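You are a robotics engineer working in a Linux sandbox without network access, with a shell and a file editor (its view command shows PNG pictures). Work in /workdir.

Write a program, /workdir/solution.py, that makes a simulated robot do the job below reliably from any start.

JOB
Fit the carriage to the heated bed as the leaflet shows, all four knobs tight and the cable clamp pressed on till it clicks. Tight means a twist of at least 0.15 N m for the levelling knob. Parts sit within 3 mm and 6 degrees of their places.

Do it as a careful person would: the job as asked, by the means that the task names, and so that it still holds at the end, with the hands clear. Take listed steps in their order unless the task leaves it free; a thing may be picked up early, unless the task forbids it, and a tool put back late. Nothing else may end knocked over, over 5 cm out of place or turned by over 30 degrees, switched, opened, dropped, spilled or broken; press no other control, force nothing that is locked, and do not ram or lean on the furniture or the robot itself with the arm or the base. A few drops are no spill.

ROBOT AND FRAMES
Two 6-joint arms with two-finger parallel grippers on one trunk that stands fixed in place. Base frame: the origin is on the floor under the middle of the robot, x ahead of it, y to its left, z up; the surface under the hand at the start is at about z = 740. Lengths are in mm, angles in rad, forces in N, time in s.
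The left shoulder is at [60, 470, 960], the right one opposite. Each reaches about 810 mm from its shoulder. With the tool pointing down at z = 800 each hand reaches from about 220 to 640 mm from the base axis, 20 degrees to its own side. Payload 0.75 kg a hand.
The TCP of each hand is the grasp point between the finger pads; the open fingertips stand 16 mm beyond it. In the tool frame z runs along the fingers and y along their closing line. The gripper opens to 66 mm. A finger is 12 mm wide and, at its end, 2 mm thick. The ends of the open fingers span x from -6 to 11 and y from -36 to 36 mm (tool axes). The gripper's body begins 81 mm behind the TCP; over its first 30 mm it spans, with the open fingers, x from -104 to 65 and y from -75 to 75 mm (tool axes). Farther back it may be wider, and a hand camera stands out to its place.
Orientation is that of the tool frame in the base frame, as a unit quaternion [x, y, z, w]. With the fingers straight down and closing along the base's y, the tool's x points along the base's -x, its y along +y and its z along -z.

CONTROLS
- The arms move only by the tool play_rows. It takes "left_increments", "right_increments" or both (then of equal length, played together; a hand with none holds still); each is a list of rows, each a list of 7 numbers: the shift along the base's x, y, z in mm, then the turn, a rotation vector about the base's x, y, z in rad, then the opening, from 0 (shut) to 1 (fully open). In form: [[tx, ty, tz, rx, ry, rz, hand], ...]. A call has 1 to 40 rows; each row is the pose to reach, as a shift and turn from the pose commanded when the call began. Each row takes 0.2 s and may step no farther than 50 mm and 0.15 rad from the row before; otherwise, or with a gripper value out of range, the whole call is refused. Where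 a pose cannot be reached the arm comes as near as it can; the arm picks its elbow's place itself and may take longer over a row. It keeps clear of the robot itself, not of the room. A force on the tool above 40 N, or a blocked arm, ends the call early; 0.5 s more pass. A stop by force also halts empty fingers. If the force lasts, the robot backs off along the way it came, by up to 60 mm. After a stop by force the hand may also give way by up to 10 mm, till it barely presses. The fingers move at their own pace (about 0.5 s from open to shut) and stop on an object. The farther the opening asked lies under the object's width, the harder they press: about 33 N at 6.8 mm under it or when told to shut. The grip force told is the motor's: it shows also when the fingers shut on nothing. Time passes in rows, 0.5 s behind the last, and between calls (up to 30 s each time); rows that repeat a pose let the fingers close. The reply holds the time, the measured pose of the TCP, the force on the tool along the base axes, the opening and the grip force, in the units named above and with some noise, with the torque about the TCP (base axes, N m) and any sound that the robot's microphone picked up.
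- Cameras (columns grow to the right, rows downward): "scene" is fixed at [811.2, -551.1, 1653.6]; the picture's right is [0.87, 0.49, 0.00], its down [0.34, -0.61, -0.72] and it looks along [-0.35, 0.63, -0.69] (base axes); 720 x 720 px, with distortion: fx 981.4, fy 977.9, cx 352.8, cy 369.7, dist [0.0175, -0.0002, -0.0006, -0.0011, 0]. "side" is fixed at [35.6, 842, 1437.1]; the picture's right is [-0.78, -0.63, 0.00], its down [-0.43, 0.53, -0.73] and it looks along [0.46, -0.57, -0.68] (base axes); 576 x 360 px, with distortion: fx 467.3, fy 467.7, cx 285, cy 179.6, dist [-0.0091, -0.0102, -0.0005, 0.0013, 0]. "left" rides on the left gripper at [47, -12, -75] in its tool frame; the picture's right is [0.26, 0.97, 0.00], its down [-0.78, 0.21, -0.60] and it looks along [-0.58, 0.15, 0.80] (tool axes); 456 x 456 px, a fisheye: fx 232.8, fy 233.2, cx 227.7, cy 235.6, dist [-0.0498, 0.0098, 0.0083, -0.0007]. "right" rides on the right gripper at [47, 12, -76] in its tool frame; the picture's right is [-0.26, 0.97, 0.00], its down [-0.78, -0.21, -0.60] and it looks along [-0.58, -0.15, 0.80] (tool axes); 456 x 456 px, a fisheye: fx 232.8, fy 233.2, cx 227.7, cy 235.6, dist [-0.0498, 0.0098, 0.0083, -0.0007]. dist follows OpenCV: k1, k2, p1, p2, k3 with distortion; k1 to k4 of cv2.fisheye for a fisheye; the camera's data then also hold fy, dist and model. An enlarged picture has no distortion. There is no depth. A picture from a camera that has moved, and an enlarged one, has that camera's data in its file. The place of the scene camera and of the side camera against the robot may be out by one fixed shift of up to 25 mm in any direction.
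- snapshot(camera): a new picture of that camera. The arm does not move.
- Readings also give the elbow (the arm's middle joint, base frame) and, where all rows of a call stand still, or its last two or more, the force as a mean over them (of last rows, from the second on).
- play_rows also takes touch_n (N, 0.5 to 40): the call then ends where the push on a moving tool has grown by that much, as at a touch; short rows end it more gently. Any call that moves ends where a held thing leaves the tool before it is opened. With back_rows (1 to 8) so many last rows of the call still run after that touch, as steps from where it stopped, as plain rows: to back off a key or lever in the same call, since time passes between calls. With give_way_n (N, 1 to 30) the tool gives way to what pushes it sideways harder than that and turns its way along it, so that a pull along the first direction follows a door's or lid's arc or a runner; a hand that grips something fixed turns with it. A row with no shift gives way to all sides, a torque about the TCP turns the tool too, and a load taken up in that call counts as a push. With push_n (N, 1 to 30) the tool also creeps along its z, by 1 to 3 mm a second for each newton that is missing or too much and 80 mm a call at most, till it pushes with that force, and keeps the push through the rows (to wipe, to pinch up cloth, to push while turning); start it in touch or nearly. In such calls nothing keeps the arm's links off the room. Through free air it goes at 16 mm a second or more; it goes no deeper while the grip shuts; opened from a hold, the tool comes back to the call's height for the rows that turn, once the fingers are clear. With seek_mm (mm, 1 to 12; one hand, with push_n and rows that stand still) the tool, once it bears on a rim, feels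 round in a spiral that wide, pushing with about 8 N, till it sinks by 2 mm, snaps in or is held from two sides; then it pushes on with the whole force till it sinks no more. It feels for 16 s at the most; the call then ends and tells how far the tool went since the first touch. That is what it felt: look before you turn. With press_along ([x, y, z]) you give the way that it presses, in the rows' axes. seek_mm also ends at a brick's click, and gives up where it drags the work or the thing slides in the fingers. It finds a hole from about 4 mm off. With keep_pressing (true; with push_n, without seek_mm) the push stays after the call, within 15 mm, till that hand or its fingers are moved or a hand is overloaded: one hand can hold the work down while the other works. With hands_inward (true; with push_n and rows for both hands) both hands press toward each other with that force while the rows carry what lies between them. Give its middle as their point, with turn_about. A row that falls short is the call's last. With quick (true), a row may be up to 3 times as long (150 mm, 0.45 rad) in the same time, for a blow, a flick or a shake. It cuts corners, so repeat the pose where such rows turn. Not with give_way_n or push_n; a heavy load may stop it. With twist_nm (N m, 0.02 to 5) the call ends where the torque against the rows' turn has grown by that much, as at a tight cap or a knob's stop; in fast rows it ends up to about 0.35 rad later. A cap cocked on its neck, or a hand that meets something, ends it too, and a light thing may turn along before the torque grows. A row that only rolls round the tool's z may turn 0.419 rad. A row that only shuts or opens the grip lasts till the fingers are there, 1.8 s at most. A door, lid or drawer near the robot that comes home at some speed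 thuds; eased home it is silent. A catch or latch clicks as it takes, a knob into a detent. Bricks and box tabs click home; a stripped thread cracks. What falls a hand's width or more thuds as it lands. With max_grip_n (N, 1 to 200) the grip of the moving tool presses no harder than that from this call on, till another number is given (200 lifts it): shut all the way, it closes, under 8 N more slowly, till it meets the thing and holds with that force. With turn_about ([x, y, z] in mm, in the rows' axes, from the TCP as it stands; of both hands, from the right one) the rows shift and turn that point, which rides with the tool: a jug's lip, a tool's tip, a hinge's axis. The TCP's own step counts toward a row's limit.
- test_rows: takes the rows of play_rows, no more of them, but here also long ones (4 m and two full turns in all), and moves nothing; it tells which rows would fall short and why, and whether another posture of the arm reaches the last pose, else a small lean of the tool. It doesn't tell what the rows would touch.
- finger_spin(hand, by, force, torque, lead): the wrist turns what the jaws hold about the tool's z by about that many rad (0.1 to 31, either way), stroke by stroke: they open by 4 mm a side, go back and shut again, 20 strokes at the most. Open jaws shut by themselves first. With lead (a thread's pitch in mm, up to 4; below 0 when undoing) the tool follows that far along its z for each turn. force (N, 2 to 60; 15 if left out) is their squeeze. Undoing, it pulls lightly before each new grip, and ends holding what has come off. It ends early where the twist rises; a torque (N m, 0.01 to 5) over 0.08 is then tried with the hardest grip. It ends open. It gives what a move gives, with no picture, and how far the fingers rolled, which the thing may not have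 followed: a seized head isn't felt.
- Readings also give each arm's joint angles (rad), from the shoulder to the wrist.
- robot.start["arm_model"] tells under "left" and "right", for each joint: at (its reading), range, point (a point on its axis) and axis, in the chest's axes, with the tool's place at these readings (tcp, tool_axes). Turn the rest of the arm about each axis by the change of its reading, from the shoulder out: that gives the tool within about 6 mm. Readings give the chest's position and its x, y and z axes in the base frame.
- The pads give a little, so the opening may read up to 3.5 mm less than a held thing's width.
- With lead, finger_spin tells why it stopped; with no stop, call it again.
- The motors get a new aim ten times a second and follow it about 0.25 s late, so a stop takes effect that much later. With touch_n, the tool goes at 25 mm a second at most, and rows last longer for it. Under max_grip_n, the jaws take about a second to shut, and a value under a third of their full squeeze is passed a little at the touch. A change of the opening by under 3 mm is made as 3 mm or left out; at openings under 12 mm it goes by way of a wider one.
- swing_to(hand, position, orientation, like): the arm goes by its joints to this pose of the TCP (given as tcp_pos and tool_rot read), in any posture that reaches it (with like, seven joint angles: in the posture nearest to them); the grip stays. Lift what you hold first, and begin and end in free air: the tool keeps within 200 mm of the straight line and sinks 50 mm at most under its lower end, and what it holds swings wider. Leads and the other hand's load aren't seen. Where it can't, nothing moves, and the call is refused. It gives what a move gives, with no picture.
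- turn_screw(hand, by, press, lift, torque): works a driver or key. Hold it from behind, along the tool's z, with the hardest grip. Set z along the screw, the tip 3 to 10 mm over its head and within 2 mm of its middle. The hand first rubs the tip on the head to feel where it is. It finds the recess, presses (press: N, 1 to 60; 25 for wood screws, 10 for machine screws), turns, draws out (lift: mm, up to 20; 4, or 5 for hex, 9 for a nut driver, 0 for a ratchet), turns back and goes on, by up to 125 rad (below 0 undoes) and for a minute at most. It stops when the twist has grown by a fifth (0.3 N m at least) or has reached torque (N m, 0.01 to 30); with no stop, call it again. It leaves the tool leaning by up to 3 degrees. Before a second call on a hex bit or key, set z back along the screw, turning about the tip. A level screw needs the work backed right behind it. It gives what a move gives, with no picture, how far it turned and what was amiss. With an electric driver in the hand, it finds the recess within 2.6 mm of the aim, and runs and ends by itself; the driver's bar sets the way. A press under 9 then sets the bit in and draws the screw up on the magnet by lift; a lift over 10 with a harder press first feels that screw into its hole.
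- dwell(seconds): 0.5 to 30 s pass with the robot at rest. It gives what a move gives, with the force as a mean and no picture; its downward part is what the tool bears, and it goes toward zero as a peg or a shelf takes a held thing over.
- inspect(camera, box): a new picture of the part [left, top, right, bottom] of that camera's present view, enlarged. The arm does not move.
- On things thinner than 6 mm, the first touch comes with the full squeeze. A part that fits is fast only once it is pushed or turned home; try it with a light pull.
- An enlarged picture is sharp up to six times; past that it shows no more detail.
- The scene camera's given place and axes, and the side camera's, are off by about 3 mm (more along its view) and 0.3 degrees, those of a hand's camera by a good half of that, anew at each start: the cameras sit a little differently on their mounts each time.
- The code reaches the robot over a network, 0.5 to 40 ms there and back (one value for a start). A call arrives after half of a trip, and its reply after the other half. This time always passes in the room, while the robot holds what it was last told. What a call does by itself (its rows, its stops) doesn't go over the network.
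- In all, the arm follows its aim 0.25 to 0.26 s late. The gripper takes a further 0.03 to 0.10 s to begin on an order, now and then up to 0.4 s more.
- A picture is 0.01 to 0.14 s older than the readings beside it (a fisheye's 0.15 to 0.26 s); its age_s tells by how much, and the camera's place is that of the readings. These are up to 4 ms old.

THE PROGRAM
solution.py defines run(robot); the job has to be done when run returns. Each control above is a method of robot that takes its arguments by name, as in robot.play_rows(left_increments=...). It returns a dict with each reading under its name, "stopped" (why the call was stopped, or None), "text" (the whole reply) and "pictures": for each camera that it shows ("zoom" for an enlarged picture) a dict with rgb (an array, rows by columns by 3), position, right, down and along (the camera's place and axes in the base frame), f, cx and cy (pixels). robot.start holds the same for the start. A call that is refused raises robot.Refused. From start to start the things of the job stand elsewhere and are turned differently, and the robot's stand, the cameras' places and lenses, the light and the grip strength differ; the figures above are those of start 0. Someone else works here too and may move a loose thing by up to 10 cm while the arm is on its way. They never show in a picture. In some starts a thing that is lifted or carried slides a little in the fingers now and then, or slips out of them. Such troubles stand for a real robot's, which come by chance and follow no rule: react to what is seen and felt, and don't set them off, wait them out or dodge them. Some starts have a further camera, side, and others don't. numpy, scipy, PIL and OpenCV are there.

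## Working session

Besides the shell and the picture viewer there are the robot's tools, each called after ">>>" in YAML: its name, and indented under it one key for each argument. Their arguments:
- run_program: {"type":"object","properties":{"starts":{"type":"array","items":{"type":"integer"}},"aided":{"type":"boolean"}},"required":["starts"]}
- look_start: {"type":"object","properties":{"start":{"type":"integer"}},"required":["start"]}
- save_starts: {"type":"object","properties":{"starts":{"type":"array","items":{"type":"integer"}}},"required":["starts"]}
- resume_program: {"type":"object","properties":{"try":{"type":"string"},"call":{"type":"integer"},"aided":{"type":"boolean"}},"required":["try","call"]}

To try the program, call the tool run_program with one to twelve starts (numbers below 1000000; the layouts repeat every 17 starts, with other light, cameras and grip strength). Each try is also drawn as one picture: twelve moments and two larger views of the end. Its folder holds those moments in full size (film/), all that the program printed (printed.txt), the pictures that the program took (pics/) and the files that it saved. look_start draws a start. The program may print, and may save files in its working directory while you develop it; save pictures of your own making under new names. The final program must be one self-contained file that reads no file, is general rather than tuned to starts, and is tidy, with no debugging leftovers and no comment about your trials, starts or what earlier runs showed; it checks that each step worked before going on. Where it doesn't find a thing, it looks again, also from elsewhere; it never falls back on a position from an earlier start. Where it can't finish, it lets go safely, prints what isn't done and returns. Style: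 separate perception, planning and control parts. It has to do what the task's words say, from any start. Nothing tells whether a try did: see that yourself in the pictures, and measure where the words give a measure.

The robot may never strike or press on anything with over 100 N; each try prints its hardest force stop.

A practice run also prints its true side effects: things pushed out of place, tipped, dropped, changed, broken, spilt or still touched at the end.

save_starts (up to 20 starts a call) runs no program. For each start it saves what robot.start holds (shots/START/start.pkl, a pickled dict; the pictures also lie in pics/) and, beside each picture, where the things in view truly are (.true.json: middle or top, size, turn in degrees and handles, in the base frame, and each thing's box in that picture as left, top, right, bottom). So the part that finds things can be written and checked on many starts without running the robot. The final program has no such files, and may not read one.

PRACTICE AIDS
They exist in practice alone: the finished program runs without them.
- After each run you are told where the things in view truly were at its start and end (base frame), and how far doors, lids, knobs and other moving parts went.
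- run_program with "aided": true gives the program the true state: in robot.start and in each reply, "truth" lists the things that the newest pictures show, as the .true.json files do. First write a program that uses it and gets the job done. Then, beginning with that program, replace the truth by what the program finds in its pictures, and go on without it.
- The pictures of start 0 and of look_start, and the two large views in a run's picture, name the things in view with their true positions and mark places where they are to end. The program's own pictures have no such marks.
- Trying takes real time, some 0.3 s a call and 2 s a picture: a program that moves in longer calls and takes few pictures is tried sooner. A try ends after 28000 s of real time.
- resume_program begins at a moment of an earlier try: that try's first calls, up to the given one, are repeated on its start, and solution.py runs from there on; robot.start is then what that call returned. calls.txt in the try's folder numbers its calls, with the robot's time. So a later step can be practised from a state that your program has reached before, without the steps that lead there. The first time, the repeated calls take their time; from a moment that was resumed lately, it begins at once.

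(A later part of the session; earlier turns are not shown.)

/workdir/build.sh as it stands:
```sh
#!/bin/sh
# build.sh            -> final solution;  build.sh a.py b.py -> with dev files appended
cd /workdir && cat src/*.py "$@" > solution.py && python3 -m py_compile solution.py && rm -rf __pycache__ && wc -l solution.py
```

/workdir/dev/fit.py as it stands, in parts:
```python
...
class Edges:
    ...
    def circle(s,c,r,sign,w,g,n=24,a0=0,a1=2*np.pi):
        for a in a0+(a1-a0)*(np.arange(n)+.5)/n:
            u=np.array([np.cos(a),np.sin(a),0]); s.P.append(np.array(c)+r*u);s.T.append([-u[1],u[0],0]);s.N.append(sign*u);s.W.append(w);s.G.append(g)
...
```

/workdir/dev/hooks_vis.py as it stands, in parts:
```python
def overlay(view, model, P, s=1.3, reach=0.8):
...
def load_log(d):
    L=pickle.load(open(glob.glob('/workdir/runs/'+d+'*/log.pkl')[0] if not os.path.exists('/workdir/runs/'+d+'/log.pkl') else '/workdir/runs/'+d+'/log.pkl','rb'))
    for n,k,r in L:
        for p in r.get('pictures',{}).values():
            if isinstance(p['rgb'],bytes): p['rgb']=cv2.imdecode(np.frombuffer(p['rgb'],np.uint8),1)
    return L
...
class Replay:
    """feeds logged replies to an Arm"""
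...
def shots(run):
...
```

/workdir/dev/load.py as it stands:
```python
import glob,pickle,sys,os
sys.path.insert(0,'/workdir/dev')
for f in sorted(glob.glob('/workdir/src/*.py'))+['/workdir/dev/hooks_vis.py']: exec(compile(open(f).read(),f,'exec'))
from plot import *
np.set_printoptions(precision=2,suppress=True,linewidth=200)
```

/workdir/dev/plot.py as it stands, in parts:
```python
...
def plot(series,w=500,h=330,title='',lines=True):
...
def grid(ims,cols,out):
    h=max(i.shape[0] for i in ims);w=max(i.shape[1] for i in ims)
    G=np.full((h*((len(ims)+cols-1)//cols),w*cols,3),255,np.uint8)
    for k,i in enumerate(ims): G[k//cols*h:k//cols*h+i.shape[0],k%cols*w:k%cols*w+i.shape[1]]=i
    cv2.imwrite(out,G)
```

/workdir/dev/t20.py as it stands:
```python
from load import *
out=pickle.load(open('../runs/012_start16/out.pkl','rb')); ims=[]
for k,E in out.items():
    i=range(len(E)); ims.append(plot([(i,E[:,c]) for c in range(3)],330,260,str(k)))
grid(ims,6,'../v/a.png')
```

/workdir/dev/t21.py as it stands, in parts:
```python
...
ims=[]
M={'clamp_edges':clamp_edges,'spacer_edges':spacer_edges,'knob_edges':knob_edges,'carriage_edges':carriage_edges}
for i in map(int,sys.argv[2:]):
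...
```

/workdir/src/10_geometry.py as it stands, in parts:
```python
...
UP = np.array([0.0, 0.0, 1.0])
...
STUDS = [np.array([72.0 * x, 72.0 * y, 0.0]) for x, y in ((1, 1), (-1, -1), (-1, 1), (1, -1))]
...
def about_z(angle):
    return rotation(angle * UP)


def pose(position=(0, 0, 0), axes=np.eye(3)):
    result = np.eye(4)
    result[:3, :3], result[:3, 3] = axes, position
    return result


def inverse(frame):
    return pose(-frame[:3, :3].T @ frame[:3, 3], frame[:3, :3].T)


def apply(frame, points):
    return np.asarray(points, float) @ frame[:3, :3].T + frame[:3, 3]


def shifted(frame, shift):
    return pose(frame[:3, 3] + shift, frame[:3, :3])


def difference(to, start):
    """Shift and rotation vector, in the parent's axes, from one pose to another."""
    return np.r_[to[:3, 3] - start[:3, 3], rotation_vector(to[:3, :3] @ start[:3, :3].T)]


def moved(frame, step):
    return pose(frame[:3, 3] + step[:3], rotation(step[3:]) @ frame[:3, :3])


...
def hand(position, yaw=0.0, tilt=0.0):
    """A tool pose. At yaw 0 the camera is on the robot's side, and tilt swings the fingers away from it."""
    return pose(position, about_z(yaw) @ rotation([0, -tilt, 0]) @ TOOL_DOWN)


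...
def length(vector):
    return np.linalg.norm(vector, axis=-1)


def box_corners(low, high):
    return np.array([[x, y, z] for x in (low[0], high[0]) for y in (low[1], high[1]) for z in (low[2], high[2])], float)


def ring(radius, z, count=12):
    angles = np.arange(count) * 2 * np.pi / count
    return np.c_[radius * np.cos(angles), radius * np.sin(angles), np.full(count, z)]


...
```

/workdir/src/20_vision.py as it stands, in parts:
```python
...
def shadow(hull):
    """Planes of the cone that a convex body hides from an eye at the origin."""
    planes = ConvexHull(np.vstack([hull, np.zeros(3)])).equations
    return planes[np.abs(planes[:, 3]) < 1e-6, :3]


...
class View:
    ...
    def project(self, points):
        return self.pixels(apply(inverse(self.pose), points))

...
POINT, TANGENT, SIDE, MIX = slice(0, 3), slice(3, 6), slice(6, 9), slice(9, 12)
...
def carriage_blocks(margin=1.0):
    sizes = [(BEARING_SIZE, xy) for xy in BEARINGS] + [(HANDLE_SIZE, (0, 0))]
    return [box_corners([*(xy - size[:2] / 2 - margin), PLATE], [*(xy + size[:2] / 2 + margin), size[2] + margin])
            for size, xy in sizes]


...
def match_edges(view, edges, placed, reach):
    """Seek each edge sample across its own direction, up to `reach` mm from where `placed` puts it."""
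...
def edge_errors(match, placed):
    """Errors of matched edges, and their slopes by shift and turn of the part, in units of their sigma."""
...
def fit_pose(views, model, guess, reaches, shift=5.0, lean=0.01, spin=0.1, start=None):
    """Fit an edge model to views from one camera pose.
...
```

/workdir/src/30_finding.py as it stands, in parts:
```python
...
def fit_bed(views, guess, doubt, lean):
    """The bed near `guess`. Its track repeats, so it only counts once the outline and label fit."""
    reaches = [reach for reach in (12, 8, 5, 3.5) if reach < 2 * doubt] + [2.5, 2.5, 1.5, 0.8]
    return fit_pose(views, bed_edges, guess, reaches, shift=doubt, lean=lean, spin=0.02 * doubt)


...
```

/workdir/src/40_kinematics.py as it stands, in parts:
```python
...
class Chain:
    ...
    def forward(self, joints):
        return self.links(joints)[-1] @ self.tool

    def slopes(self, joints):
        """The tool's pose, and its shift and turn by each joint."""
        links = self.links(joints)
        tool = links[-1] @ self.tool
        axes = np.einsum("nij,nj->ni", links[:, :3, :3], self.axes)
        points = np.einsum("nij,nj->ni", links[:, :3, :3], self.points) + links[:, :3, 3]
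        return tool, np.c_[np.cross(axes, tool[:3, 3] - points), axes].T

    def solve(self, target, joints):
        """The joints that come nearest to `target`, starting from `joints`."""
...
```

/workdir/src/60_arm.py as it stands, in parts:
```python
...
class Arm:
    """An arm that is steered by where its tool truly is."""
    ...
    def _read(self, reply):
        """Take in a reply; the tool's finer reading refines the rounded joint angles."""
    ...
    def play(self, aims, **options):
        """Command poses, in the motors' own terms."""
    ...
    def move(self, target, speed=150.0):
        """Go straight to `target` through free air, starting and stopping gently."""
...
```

View /workdir/v/a.png

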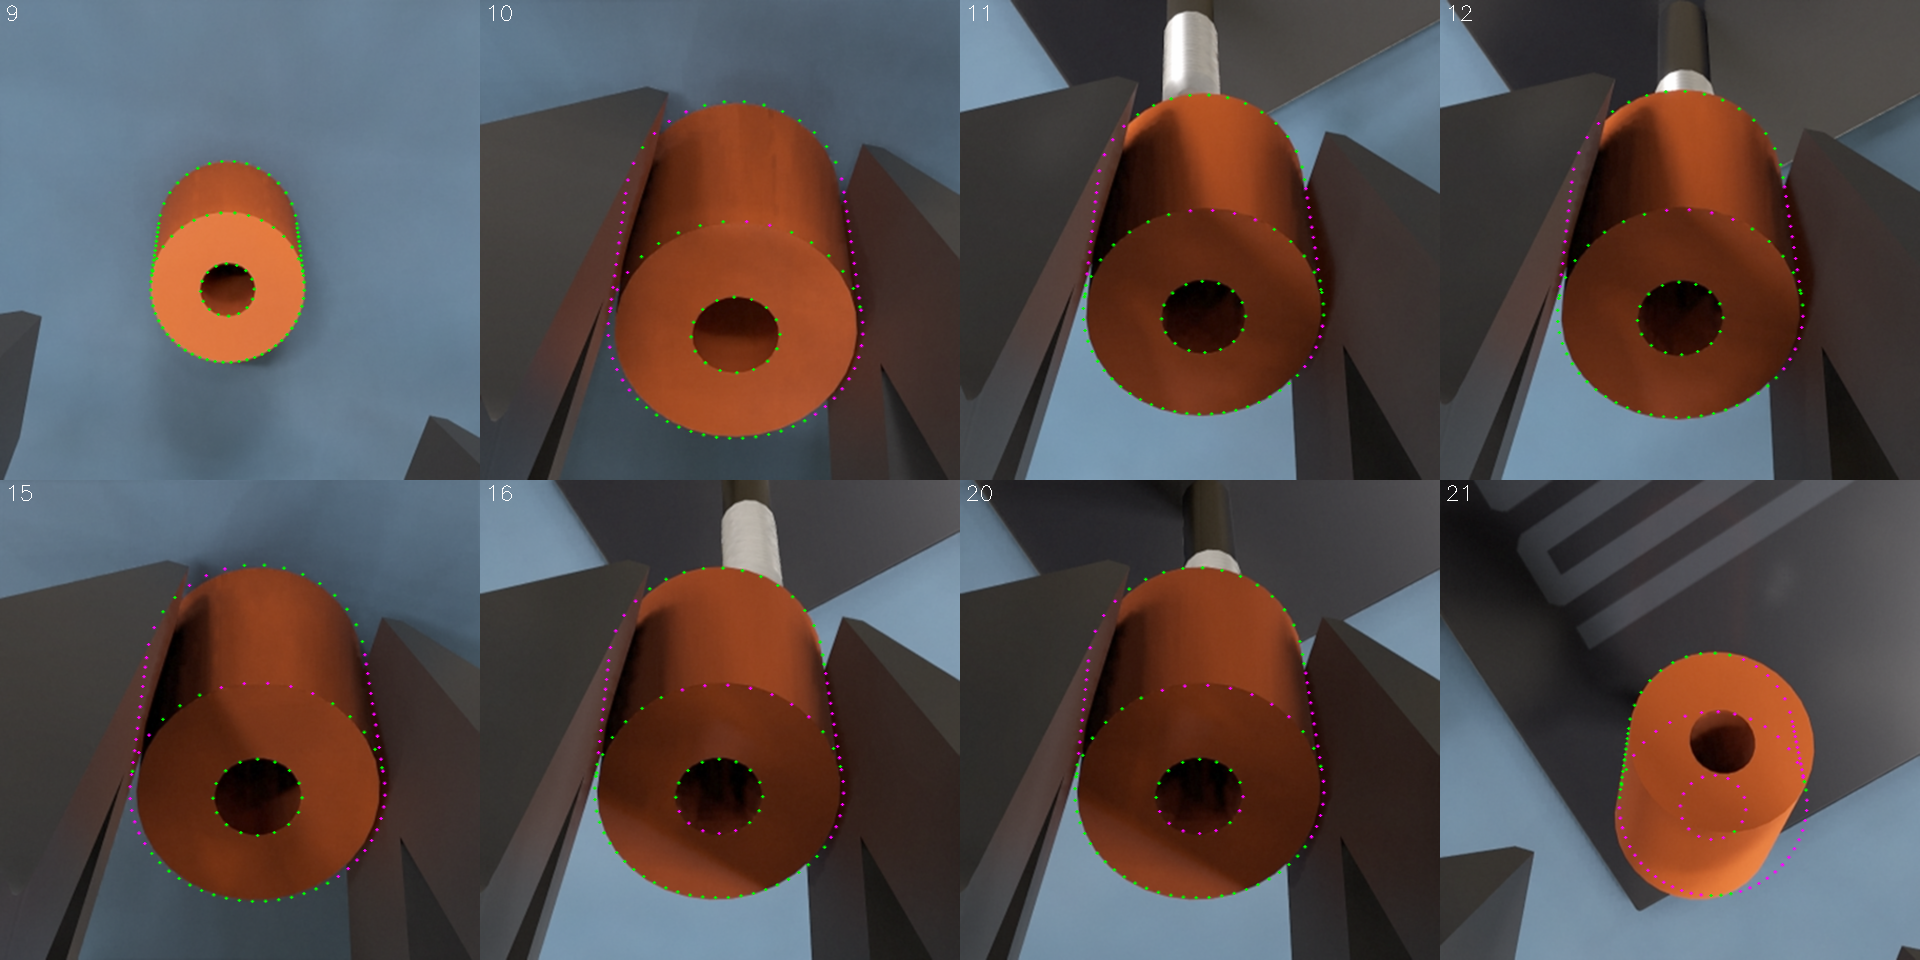

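```bash
cd /workdir && cat > dev/e11.py <<'E'
def experiment(robot):
    L=Arm(robot,'left'); out={}
    def swing(q):
        A=L.chain.forward(q); like=np.insert(q,2,0.0)
        r=robot.swing_to(hand='left',position=[float(x) for x in A[:3,3]],orientation=[float(x) for x in Rotation.from_matrix(A[:3,:3]).as_quat()],like=[float(x) for x in like])
        L._read(r); L.aim=A
    for P in ([540,215,830],[410,375,830]):
        T=hand(P,0.3); u=np.r_[np.array(P[:2])-[60,470],0]; u=u/length(u); t=np.cross(UP,u)
        for name,dq in (('waist',[1,0,0,0,0,0]),('pitch',[0,0,0,0,2.5,0]),('sh+pitch',[0,1,0,0,-1,0])):
            dq=np.array(dq)*6e-4
            for mode in ('rows','swing'):
                L.move(shifted(T,[0,0,30])); L.move(T,60); q=L.chain.solve(L.aim,L.joints)+dq*12; L.play([L.chain.forward(q)]*4); p0=L.tool; E=[]; c0=L.reply['clock']
                for i in range(20):
                    q=q+dq*(1 if i<14 else -3)
                    if mode=='rows': L.play([L.chain.forward(q)]*2)
                    else: swing(q)
                    E.append(np.r_[difference(L.tool,p0),L.joints])
                E=np.array(E); out[(P[0],name,mode)]=np.c_[E[:,:3]@np.array([t,u,-UP]).T,E[:,3:]]; print(P,name,mode,L.reply['clock']-c0)
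    print(L.reply['text'])
    pickle.dump(out,open('out.pkl','wb'))
E
./build.sh dev/hooks_rec.py dev/x_common.py dev/e11.py
```

```text
902 solution.py
```

>>> run_program:
  starts: [33]
  aided: true

```text
start 33: the program ran to its end; ended at 258 s after 276 calls; force stops 0; side effects: none; picture: runs/016_start33/film.png
truly, at the start (base frame, mm): heated bed middle [472.0, 296.0, 758.0], turned -98.0 degrees; bed carriage middle [481.0, 538.0, 752.0], turned -83.0 degrees; silicone spacer middle [314.0, 170.0, 749.0], turned -112.0 degrees; silicone spacer middle [354.0, 66.0, 749.0], turned -120.0 degrees; silicone spacer middle [440.0, -43.0, 749.0], turned -109.0 degrees; silicone spacer middle [300.0, -11.0, 749.0], turned -120.0 degrees; cable clamp middle [478.0, 55.0, 747.0], turned -87.0 degrees; levelling knob middle [421.0, 110.0, 747.0], turned -86.0 degrees; levelling knob middle [410.0, 23.0, 747.0], turned -109.0 degrees; levelling knob middle [541.0, 113.0, 747.0], turned -98.0 degrees; levelling knob middle [604.0, 112.0, 747.0], turned -102.0 degrees; terminal block middle [370.0, -280.0, 750.0], turned -90.0 degrees; leaflet middle [796.0, 363.0, 873.0], turned -82.0 degrees; plug-in relay middle [370.0, -335.0, 751.0], turned -90.0 degrees; plug-in relay middle [370.0, -390.0, 751.0], turned -90.0 degrees
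truly, at the end (base frame, mm): heated bed middle [472.0, 296.0, 758.0], turned -98.0 degrees; bed carriage middle [481.0, 538.0, 752.0], turned -83.0 degrees; silicone spacer middle [314.0, 170.0, 749.0], turned -112.0 degrees; silicone spacer middle [354.0, 66.0, 749.0], turned -120.0 degrees; silicone spacer middle [440.0, -43.0, 749.0], turned -109.0 degrees; silicone spacer middle [300.0, -11.0, 749.0], turned -120.0 degrees; cable clamp middle [478.0, 55.0, 747.0], turned -87.0 degrees; levelling knob middle [421.0, 110.0, 747.0], turned -86.0 degrees; levelling knob middle [410.0, 23.0, 747.0], turned -109.0 degrees; levelling knob middle [541.0, 113.0, 747.0], turned -98.0 degrees; levelling knob middle [604.0, 112.0, 747.0], turned -102.0 degrees; terminal block middle [370.0, -280.0, 750.0], turned -90.0 degrees; leaflet middle [796.0, 363.0, 873.0], turned -82.0 degrees; plug-in relay middle [370.0, -335.0, 751.0], turned -90.0 degrees; plug-in relay middle [370.0, -390.0, 751.0], turned -90.0 degrees
calls 276 real 125 s files True
```

```bash
cd /workdir/dev && head -14 ../runs/016_start33/trace.txt; sed -i 's/012_start16/016_start33/' t20.py && python3 t20.py
```

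```text
[540, 215, 830] waist rows 18.200000000000003
[540, 215, 830] waist swing 14.300000000000004
[540, 215, 830] pitch rows 18.300000000000004
[540, 215, 830] pitch swing 14.299999999999997
[540, 215, 830] sh+pitch rows 18.200000000000003
[540, 215, 830] sh+pitch swing 14.300000000000011
[410, 375, 830] waist rows 18.200000000000017
[410, 375, 830] waist swing 14.300000000000011
[410, 375, 830] pitch rows 18.30000000000001
[410, 375, 830] pitch swing 14.300000000000011
[410, 375, 830] sh+pitch rows 18.19999999999999
[410, 375, 830] sh+pitch swing 14.199999999999989
clock: 258.2
left_tcp_pos: [410.5, 374.8, 822.0]
```

View /workdir/v/a.png

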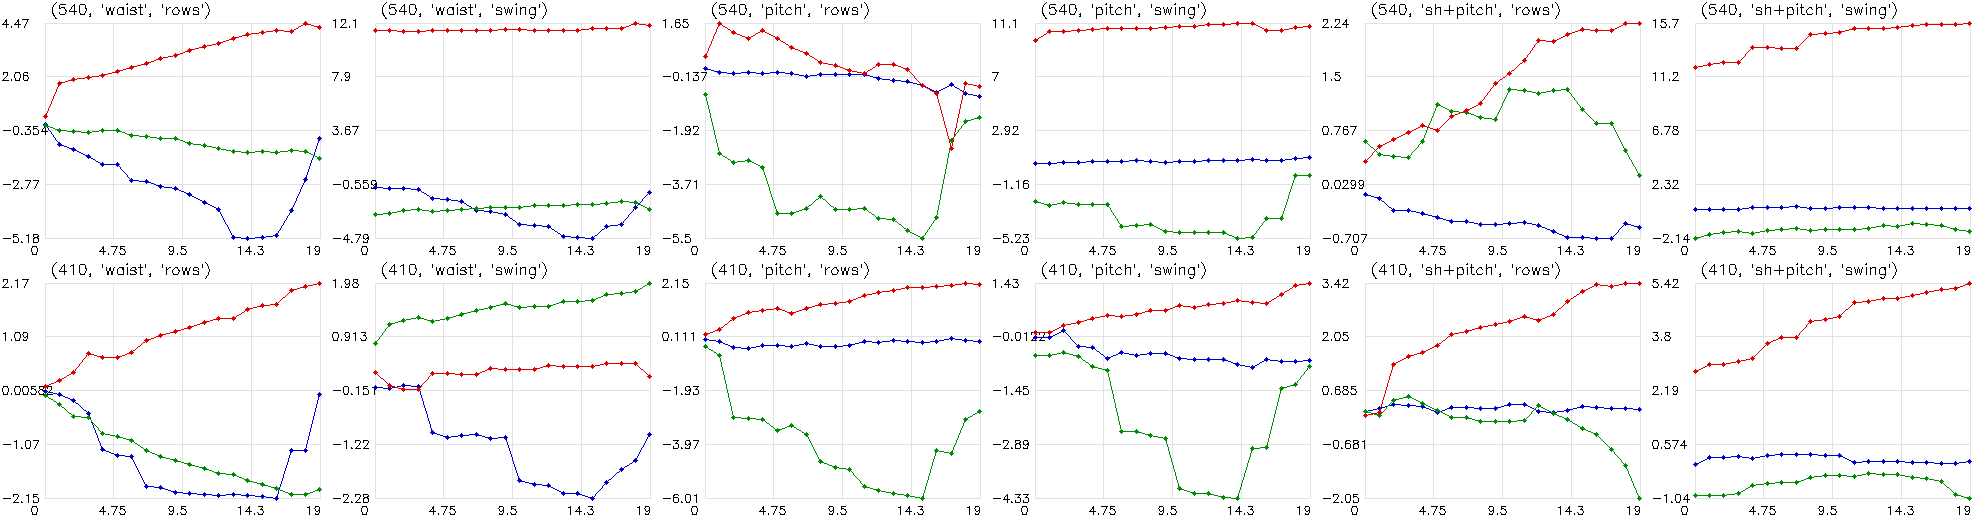

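```bash
cd /workdir/dev && cat > t22.py <<'E'
from load import *
L=load_log('016_start33'); a=Arm(Replay(L),'left'); D=[]
for n,k,r in L[1:]:
    a._read(r); F=np.r_[r.get('left_mean force',r['left_ft_force']),np.array(r['left_ft_torque'])*1000]
    tool,J=a.chain.slopes(a.joints); D.append(np.r_[a.joints*1e3,J.T@F/1000])
D=np.array(D).reshape(12,23,12)[:,3:]; ims=[]
for b in range(12):
    j=[0,4,1][b//2%3]; d=D[b]; i=range(20)
    ims.append(plot([(i,d[:,j]-d[0,j])]+[(i,d[:,k]-d[0,k]) for k in(1,2,4) if k!=j],330,240,'q%d %s'%(j,['rows','swing'][b%2])))
    ims.append(plot([(i,d[:,6+j])],330,240,'torque'))
ims=[np.vstack(ims[i:i+2]) for i in range(0,24,2)]
grid(ims,6,'../v/a.png')
E
python3 t22.py
```

```text
(no output)
```

View /workdir/v/a.png

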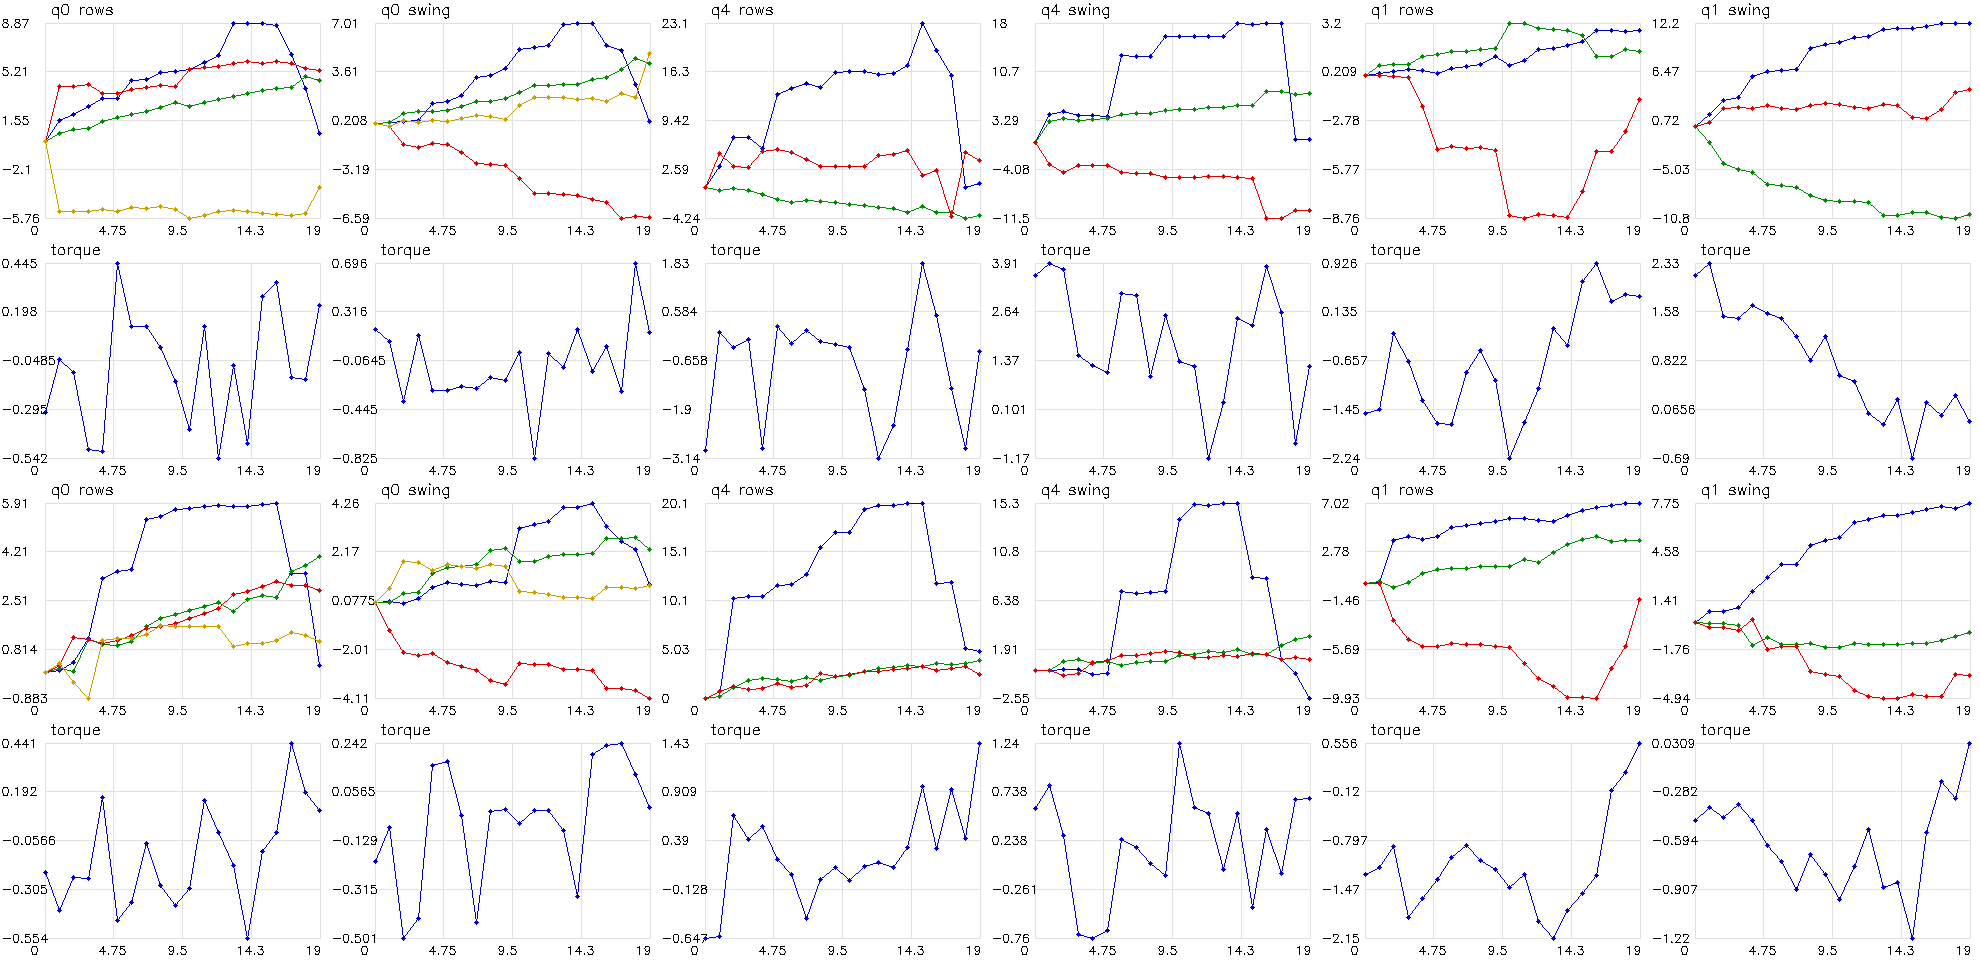

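```bash
cd /workdir/dev && cat > t23.py <<'E'
from load import *
def scaled(model,s,axes):
    def m(eye):
        M=axes@np.diag(s)@axes.T
        e=model(np.linalg.inv(M)@eye).copy(); e[:,POINT]=e[:,POINT]@M.T; return e
    return m
for run,idx in (('015_start33',[9,14,22,26]),('015_start50',None),('010_start16',None)):
    S=shots(run); L=load_log(run)
    W=[];w=None
    for n,k,r in L:
        if 'left_grip_width' in r: w=r['left_grip_width']
        if n=='note' and 'views' in r: W.append(w)
    mount=Arm(Replay(L),'left').calibration.given_mount
    idx=[i for i in range(len(S)-1) if S[i][0]=='spacer_edges' and W[i]>20 and W[i+1]<17]
    for i in idx:
        P0=S[i][1]; t,P,V,r=S[i+1]; v=V[1]; v.shadows=[]
        tool=v.pose@inverse(mount); ty=tool[:3,1]; yaw=np.arctan2(-ty[0],ty[1])
        G=pose(P[:3,3],about_z(yaw)); best=[]
        for sy in np.arange(.84,1.01,.01):
          for sx in (1,1+(1-sy)*.25,1+(1-sy)*.5,1+(1-sy)*.75,1+(1-sy)):
            f=fit_pose([v],scaled(spacer_edges,[sx,sy,1],np.eye(3)),G,[2,1,.6],lean=.003,spin=.001)
            placed=inverse(v.pose)@f.pose; m=match_edges(v,scaled(spacer_edges,[sx,sy,1],np.eye(3))(inverse(placed)[:3,3]),placed,.6); e,_=edge_errors(m,placed)
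            best.append((np.minimum(np.where(m.found,e,9)**2,4).mean(),sx,sy,f.share,*(f.pose[:3,3]-P0[:3,3])))
        best.sort(); print(run,i,W[i+1]); print(np.array(best[:3]))
E
python3 t23.py
```

```text
015_start33 9 13.9
[[ 1.11  1.01  0.97  0.76  0.41  1.08 -0.49]
 [ 1.13  1.    0.96  0.76 -0.07  1.    0.33]
 [ 1.14  1.01  0.97  0.76  0.26  1.05 -0.23]]
015_start33 14 13.9
[[ 1.21  1.01  0.97  0.75 -0.1   0.03 -0.88]
 [ 1.22  1.02  0.97  0.75  0.04 -0.03 -1.13]
 [ 1.23  1.    0.96  0.75 -0.51  0.23 -0.07]]
015_start33 22 13.7
[[ 1.08  1.01  0.96  0.76  0.2   2.33 -0.26]
 [ 1.1   1.03  0.97  0.76  0.79  2.42 -1.21]
 [ 1.11  1.    0.95  0.76 -0.17  2.28  0.36]]
015_start33 27 13.9
[[ 1.33  1.01  0.96  0.69  1.15  0.09 -0.1 ]
 [ 1.35  1.02  0.97  0.69  1.51 -0.25 -0.58]
 [ 1.36  1.02  0.96  0.69  1.35 -0.09 -0.36]]
015_start50 10 14.1
[[ 1.16  1.01  0.97  0.74 -0.58 -0.2  -0.18]
 [ 1.16  1.02  0.98  0.74 -0.13 -0.13 -0.89]
 [ 1.16  1.01  0.98  0.74 -0.24 -0.15 -0.72]]
015_start50 18 13.9
[[ 1.35  1.02  0.98  0.68 -0.14 -1.38 -1.17]
 [ 1.36  1.01  0.97  0.68 -0.56 -1.19 -0.47]
 [ 1.36  1.01  0.98  0.68 -0.24 -1.34 -1.  ]]
015_start50 26 13.9
[[ 1.1   1.01  0.97  0.77  0.17  0.83 -0.37]
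 [ 1.1   1.01  0.97  0.77  0.    0.8  -0.11]
 [ 1.11  1.02  0.98  0.77  0.46  0.87 -0.81]]
015_start50 31 14.1
[[ 1.18  1.    0.96  0.73  0.44  0.12  0.66]
 [ 1.24  1.01  0.97  0.73  0.69 -0.13  0.4 ]
 [ 1.25  1.    0.97  0.73  0.56 -0.01  0.54]]
010_start16 10 12.2
[[ 1.33  1.    0.89  0.74  0.32 -1.23  0.94]
 [ 1.39  1.    0.88  0.74  0.14 -1.24  1.24]
 [ 1.39  1.02  0.9   0.74  1.08 -1.13 -0.33]]
010_start16 20 12.8
[[ 1.23  1.    0.88  0.75  0.52  0.79  0.31]
 [ 1.23  1.02  0.9   0.73  1.32  0.37 -1.2 ]
 [ 1.25  1.    0.89  0.74  0.68  0.7  -0.  ]]
010_start16 30 12.2
[[ 1.09  1.02  0.9   0.79  0.93 -1.7  -1.23]
 [ 1.13  1.04  0.91  0.79  1.56 -1.62 -2.31]
 [ 1.14  1.04  0.92  0.8   1.62 -1.62 -2.42]]
010_start16 40 12.2
[[1.3  1.   0.88 0.72 0.81 1.15 1.65]
 [1.32 1.   0.89 0.73 0.91 1.06 1.55]
 [1.37 1.03 0.89 0.73 1.41 0.58 1.04]]
```

```bash
cd /workdir/dev && cat > t24.py <<'E'
from load import *
import sys
run=sys.argv[1]; S=shots(run); L=load_log(run)
bed=[r['bed'] for n,k,r in L if n=='note' and k=='cal'][0]; ims=[]
def dots(im,v,P,s,c=(0,255,0)):
    for u in v.project(P): cv2.circle(im,tuple(map(int,((u+.5)*s-.5)*16)),12,c,-1,cv2.LINE_AA,4)
def carriage_bodies(C):
    B=[box_corners([-45,-45,0],[45,45,5])]+carriage_blocks()
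    B+=[apply(pose(axes=about_z(a)),box_corners([-114,-12,0],[114,12,5])) for a in(np.pi/4,-np.pi/4)]
    return [apply(C,b) for b in B]
want=list(map(int,sys.argv[2:]))
for i,(t,P,V,r) in enumerate(S):
    if length(P[:2,3]-bed[:2,3])>115: continue
    v,z=V
    B={'carriage_edges':carriage_bodies(P),'knob_edges':carriage_bodies(bed@pose([0,0,21]))+[apply(P,np.vstack([ring(20,0),ring(20,15)]))]}.get(t,[apply(P,np.vstack([ring(9,0),ring(9,19)]))])
    sh=[shadow(apply(inverse(v.pose),b)) for b in B]; v.shadows=v.shadows+sh; z.shadows=v.shadows
    f=fit_bed([v],bed,4,.01); f=fit_bed([v],f.pose,2,.01); g=fit_bed([v,z],f.pose,1,.01); bed=f.pose
    if i not in want: continue
    print(i,t,'%.2f %d'%(f.share,f.count),np.sqrt(np.diag(f.spread))*[1,1,1,57,57,57],'%.2f %d'%(g.share,g.count),difference(g.pose,f.pose)*[1,1,1,57,57,57])
    s=480/z.size[0]; im=overlay(z,bed_edges,bed,s)
    for st in STUDS: dots(im,z,apply(bed,np.vstack([ring(2.5,3,24),ring(2.5,20,24),ring(1.5,36,12)])+st),s,(0,255,255))
    ims+=[im,overlay(v,bed_edges,bed,480/456)]
grid(ims,4,'../v/a.png')
E
python3 t24.py 015_start33 11 16 37 43
```

```text
11 spacer_edges 0.71 486 [0.05 0.07 0.09 0.12 0.07 0.05] 0.73 495 [ 0.    0.02 -0.02 -0.06 -0.05  0.  ]
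16 spacer_edges 0.74 576 [0.04 0.06 0.08 0.13 0.07 0.05] 0.75 581 [-0.   -0.   -0.02  0.04  0.03  0.  ]
37 carriage_edges 0.85 256 [0.13 0.17 0.2  0.25 0.15 0.17] 0.92 514 [-0.02  0.08  0.28  0.01 -0.1  -0.05]
43 knob_edges 0.53 141 [0.12 0.2  0.26 0.35 0.26 0.19] 0.53 150 [ 0.01 -0.12  0.05  0.27  0.11 -0.08]Traceback (most recent call last):
  File "/workdir/dev/t24.py", line 21, in <module>
    for st in STUDS: dots(im,z,apply(bed,np.vstack([ring(2.5,3,24),ring(2.5,20,24),ring(1.5,36,12)])+st),s,(0,255,255))
                     ~~~~^^^^^^^^^^^^^^^^^^^^^^^^^^^^^^^^^^^^^^^^^^^^^^^^^^^^^^^^^^^^^^^^^^^^^^^^^^^^^^^^^^^^^^^^^^^^^^
  File "/workdir/dev/t24.py", line 6, in dots
    for u in v.project(P): cv2.circle(im,tuple(map(int,((u+.5)*s-.5)*16)),12,c,-1,cv2.LINE_AA,4)
                           ~~~~~~~~~~^^^^^^^^^^^^^^^^^^^^^^^^^^^^^^^^^^^^^^^^^^^^^^^^^^^^^^^^^^^
cv2.error: OpenCV(4.12.0) :-1: error: (-5:Bad argument) in function 'circle'
> Overload resolution failed:
>  - Can't parse 'center'. Sequence item with index 1 has a wrong type
>  - Can't parse 'center'. Sequence item with index 1 has a wrong type
```

View /workdir/v/a.png

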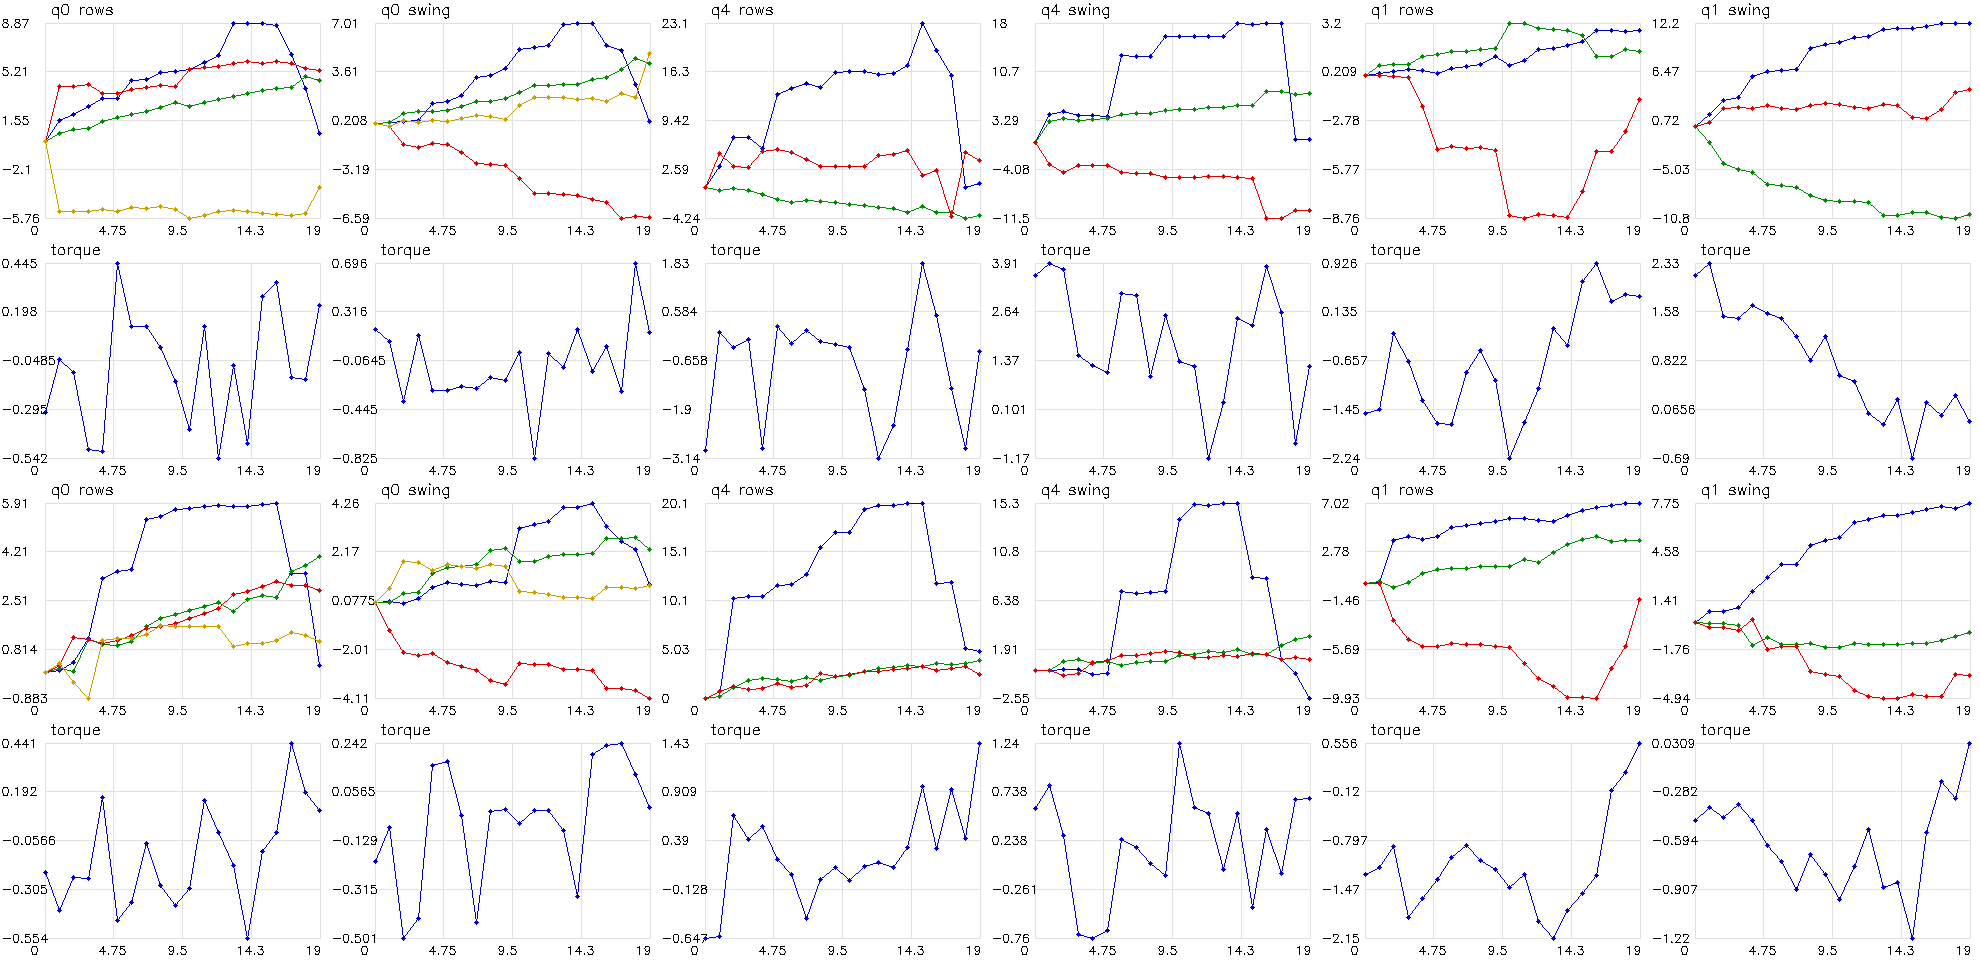

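```bash
cd /workdir/dev && sed -i 's/for u in v.project(P): cv2/for u in np.clip(v.project(P),-999,3000): cv2/' t24.py && python3 t24.py 015_start33 11 16 37 43
```

```text
11 spacer_edges 0.71 486 [0.05 0.07 0.09 0.12 0.07 0.05] 0.73 495 [ 0.    0.02 -0.02 -0.06 -0.05  0.  ]
16 spacer_edges 0.74 576 [0.04 0.06 0.08 0.13 0.07 0.05] 0.75 581 [-0.   -0.   -0.02  0.04  0.03  0.  ]
37 carriage_edges 0.85 256 [0.13 0.17 0.2  0.25 0.15 0.17] 0.92 514 [-0.02  0.08  0.28  0.01 -0.1  -0.05]
43 knob_edges 0.53 141 [0.12 0.2  0.26 0.35 0.26 0.19] 0.53 150 [ 0.01 -0.12  0.05  0.27  0.11 -0.08]
```

View /workdir/v/a.png

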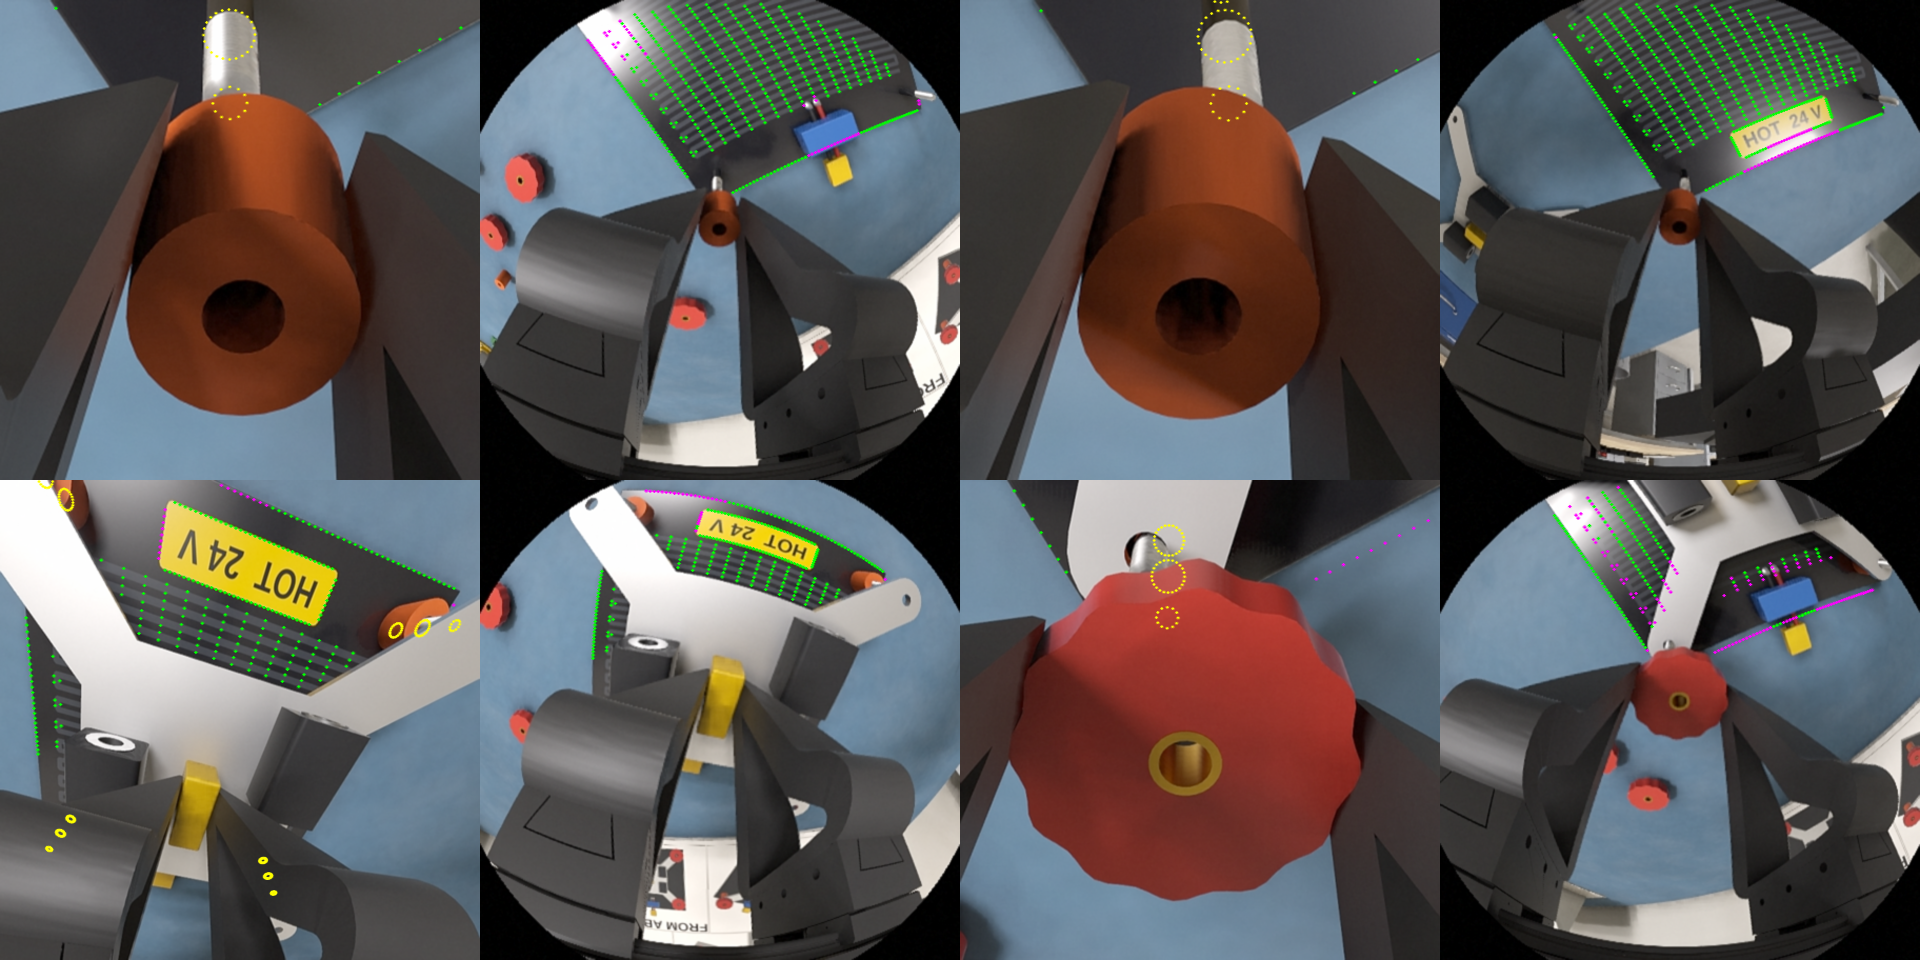

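```bash
cd /workdir/dev && cat > t25.py <<'E'
from load import *
for run in ('011_start16','011_start3','012_start16'):
    L=load_log(run); a=Arm(Replay(L),'left'); aim=a.aim.copy(); D=[]
    for n,k,r in L[1:]:
        if n!='play_rows' or 'left_increments' not in k: continue
        a._read(r); row=np.array(k['left_increments'][-1][:6]); aim=moved(aim,row)
        F=np.r_[r.get('left_mean force',r['left_ft_force']),np.array(r['left_ft_torque'])*1000]
        tool,J=a.chain.slopes(a.joints); D.append(np.r_[a.chain.solve(aim,a.joints)-a.joints,J.T@F/1000])
    D=np.array(D)[3:len(D)//2]
    print(run,[(round(np.polyfit(D[:,j],D[:,6+j],1)[0]),round(np.corrcoef(D[:,j],D[:,6+j])[0,1],2)) for j in range(6)])
print(a.chain.points,a.chain.axes,a.chain.tool,a.chain.limits)
E
python3 t25.py; nproc; free -g | head -2
```

```text
011_start16 [(-35, np.float64(-0.35)), (-41, np.float64(-0.37)), (-140, np.float64(-0.44)), (-5, np.float64(-0.19)), (23, np.float64(0.1)), (-2, np.float64(-0.23))]
011_start3 [(-43, np.float64(-0.43)), (-21, np.float64(-0.18)), (-209, np.float64(-0.55)), (-1, np.float64(-0.06)), (37, np.float64(0.15)), (-1, np.float64(-0.15))]
012_start16 [(-31, np.float64(-0.29)), (-1, np.float64(-0.01)), (-220, np.float64(-0.69)), (-8, np.float64(-0.12)), (208, np.float64(0.57)), (-2, np.float64(-0.32))]
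[[  60.   470.   912.1]
 [  60.   470.   960.1]
 [ 128.3  424.5 1254.8]
 [ 290.2  316.6 1208.6]
 [ 371.2  262.7 1185.5]
 [ 370.2  263.3 1080.7]] [[ 0.    0.   -1.  ]
 [ 0.55  0.83  0.  ]
 [ 0.55  0.83  0.  ]
 [-0.81  0.54  0.23]
 [ 0.55  0.83  0.  ]
 [ 0.01 -0.01  1.  ]] [[ -1.     0.    -0.01 369.4 ]
 [  0.     1.     0.01 263.9 ]
 [  0.01   0.01  -1.   985.7 ]
 [  0.     0.     0.     1.  ]] [[-3.05  3.05]
 [-1.82  1.22]
 [ 0.03  3.11]
 [-3.05  3.05]
 [-1.83  2.2 ]
 [-3.05  3.05]]
2
               total        used        free      shared  buff/cache   available
Mem:               3           0           3           0           0           3
```

```bash
cd /workdir && cat > dev/e12.py <<'E'
def experiment(robot):
    L=Arm(robot,'left'); out=[]; rng=np.random.default_rng(int(abs(robot.start['left_tcp_pos'][0])*10))
    Robot=Arm(robot,'right')
    def go(T,v,gain,rot,mode,hold):
        E=[]; last=None
        for i in range(45):
            e=difference(T,L.tool); E.append(np.r_[e,L.reply['left_ft_force'],L.tool[2,3]-L.aim[2,3]])
            if e[2]>2: break
            step=np.r_[gain*e[:2],-v,rot*e[3:]]
            if mode=='wrist':
                q=L.chain.solve(L.aim,L.joints); _,J=L.chain.slopes(q)
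                dq=np.linalg.solve(J,np.r_[0,0,-v,0,0,rot*e[5]]); dq[2]=0
                rest=step[:3]-J[:3]@dq; dq[[0,1,4]]+=np.linalg.solve(J[:3][:,[0,1,4]],rest)
                A=L.chain.forward(q+dq)
            else: A=moved(L.aim,step)
            L.play([A]*hold)
        return np.array(E)
    V={'A1':(1,.5,0,'',2),'A1h1':(1,.5,0,'',1),'A.5':(.5,.4,0,'',1),'A1.6':(1.6,.5,0,'',1),'R1':(1,.5,.3,'',1),'W1':(1,.5,0,'wrist',1),'lo':(1,.25,0,'',1)}
    for rep in range(3):
      for P in ([560,215,830],[400,375,830],[400,215,830],[550,375,830]):
        for name,a in V.items():
            T=hand(np.array(P)+rng.uniform(-10,10,3),rng.uniform(-1.5,1.5))
            L.move(shifted(T,[0,0,35])); L.move(shifted(T,[0,0,12]),60)
            out.append((name,P,go(T,*a)))
    pickle.dump(out,open('out.pkl','wb'))
E
./build.sh dev/hooks_rec.py dev/x_common.py dev/e12.py
```

```text
907 solution.py
```

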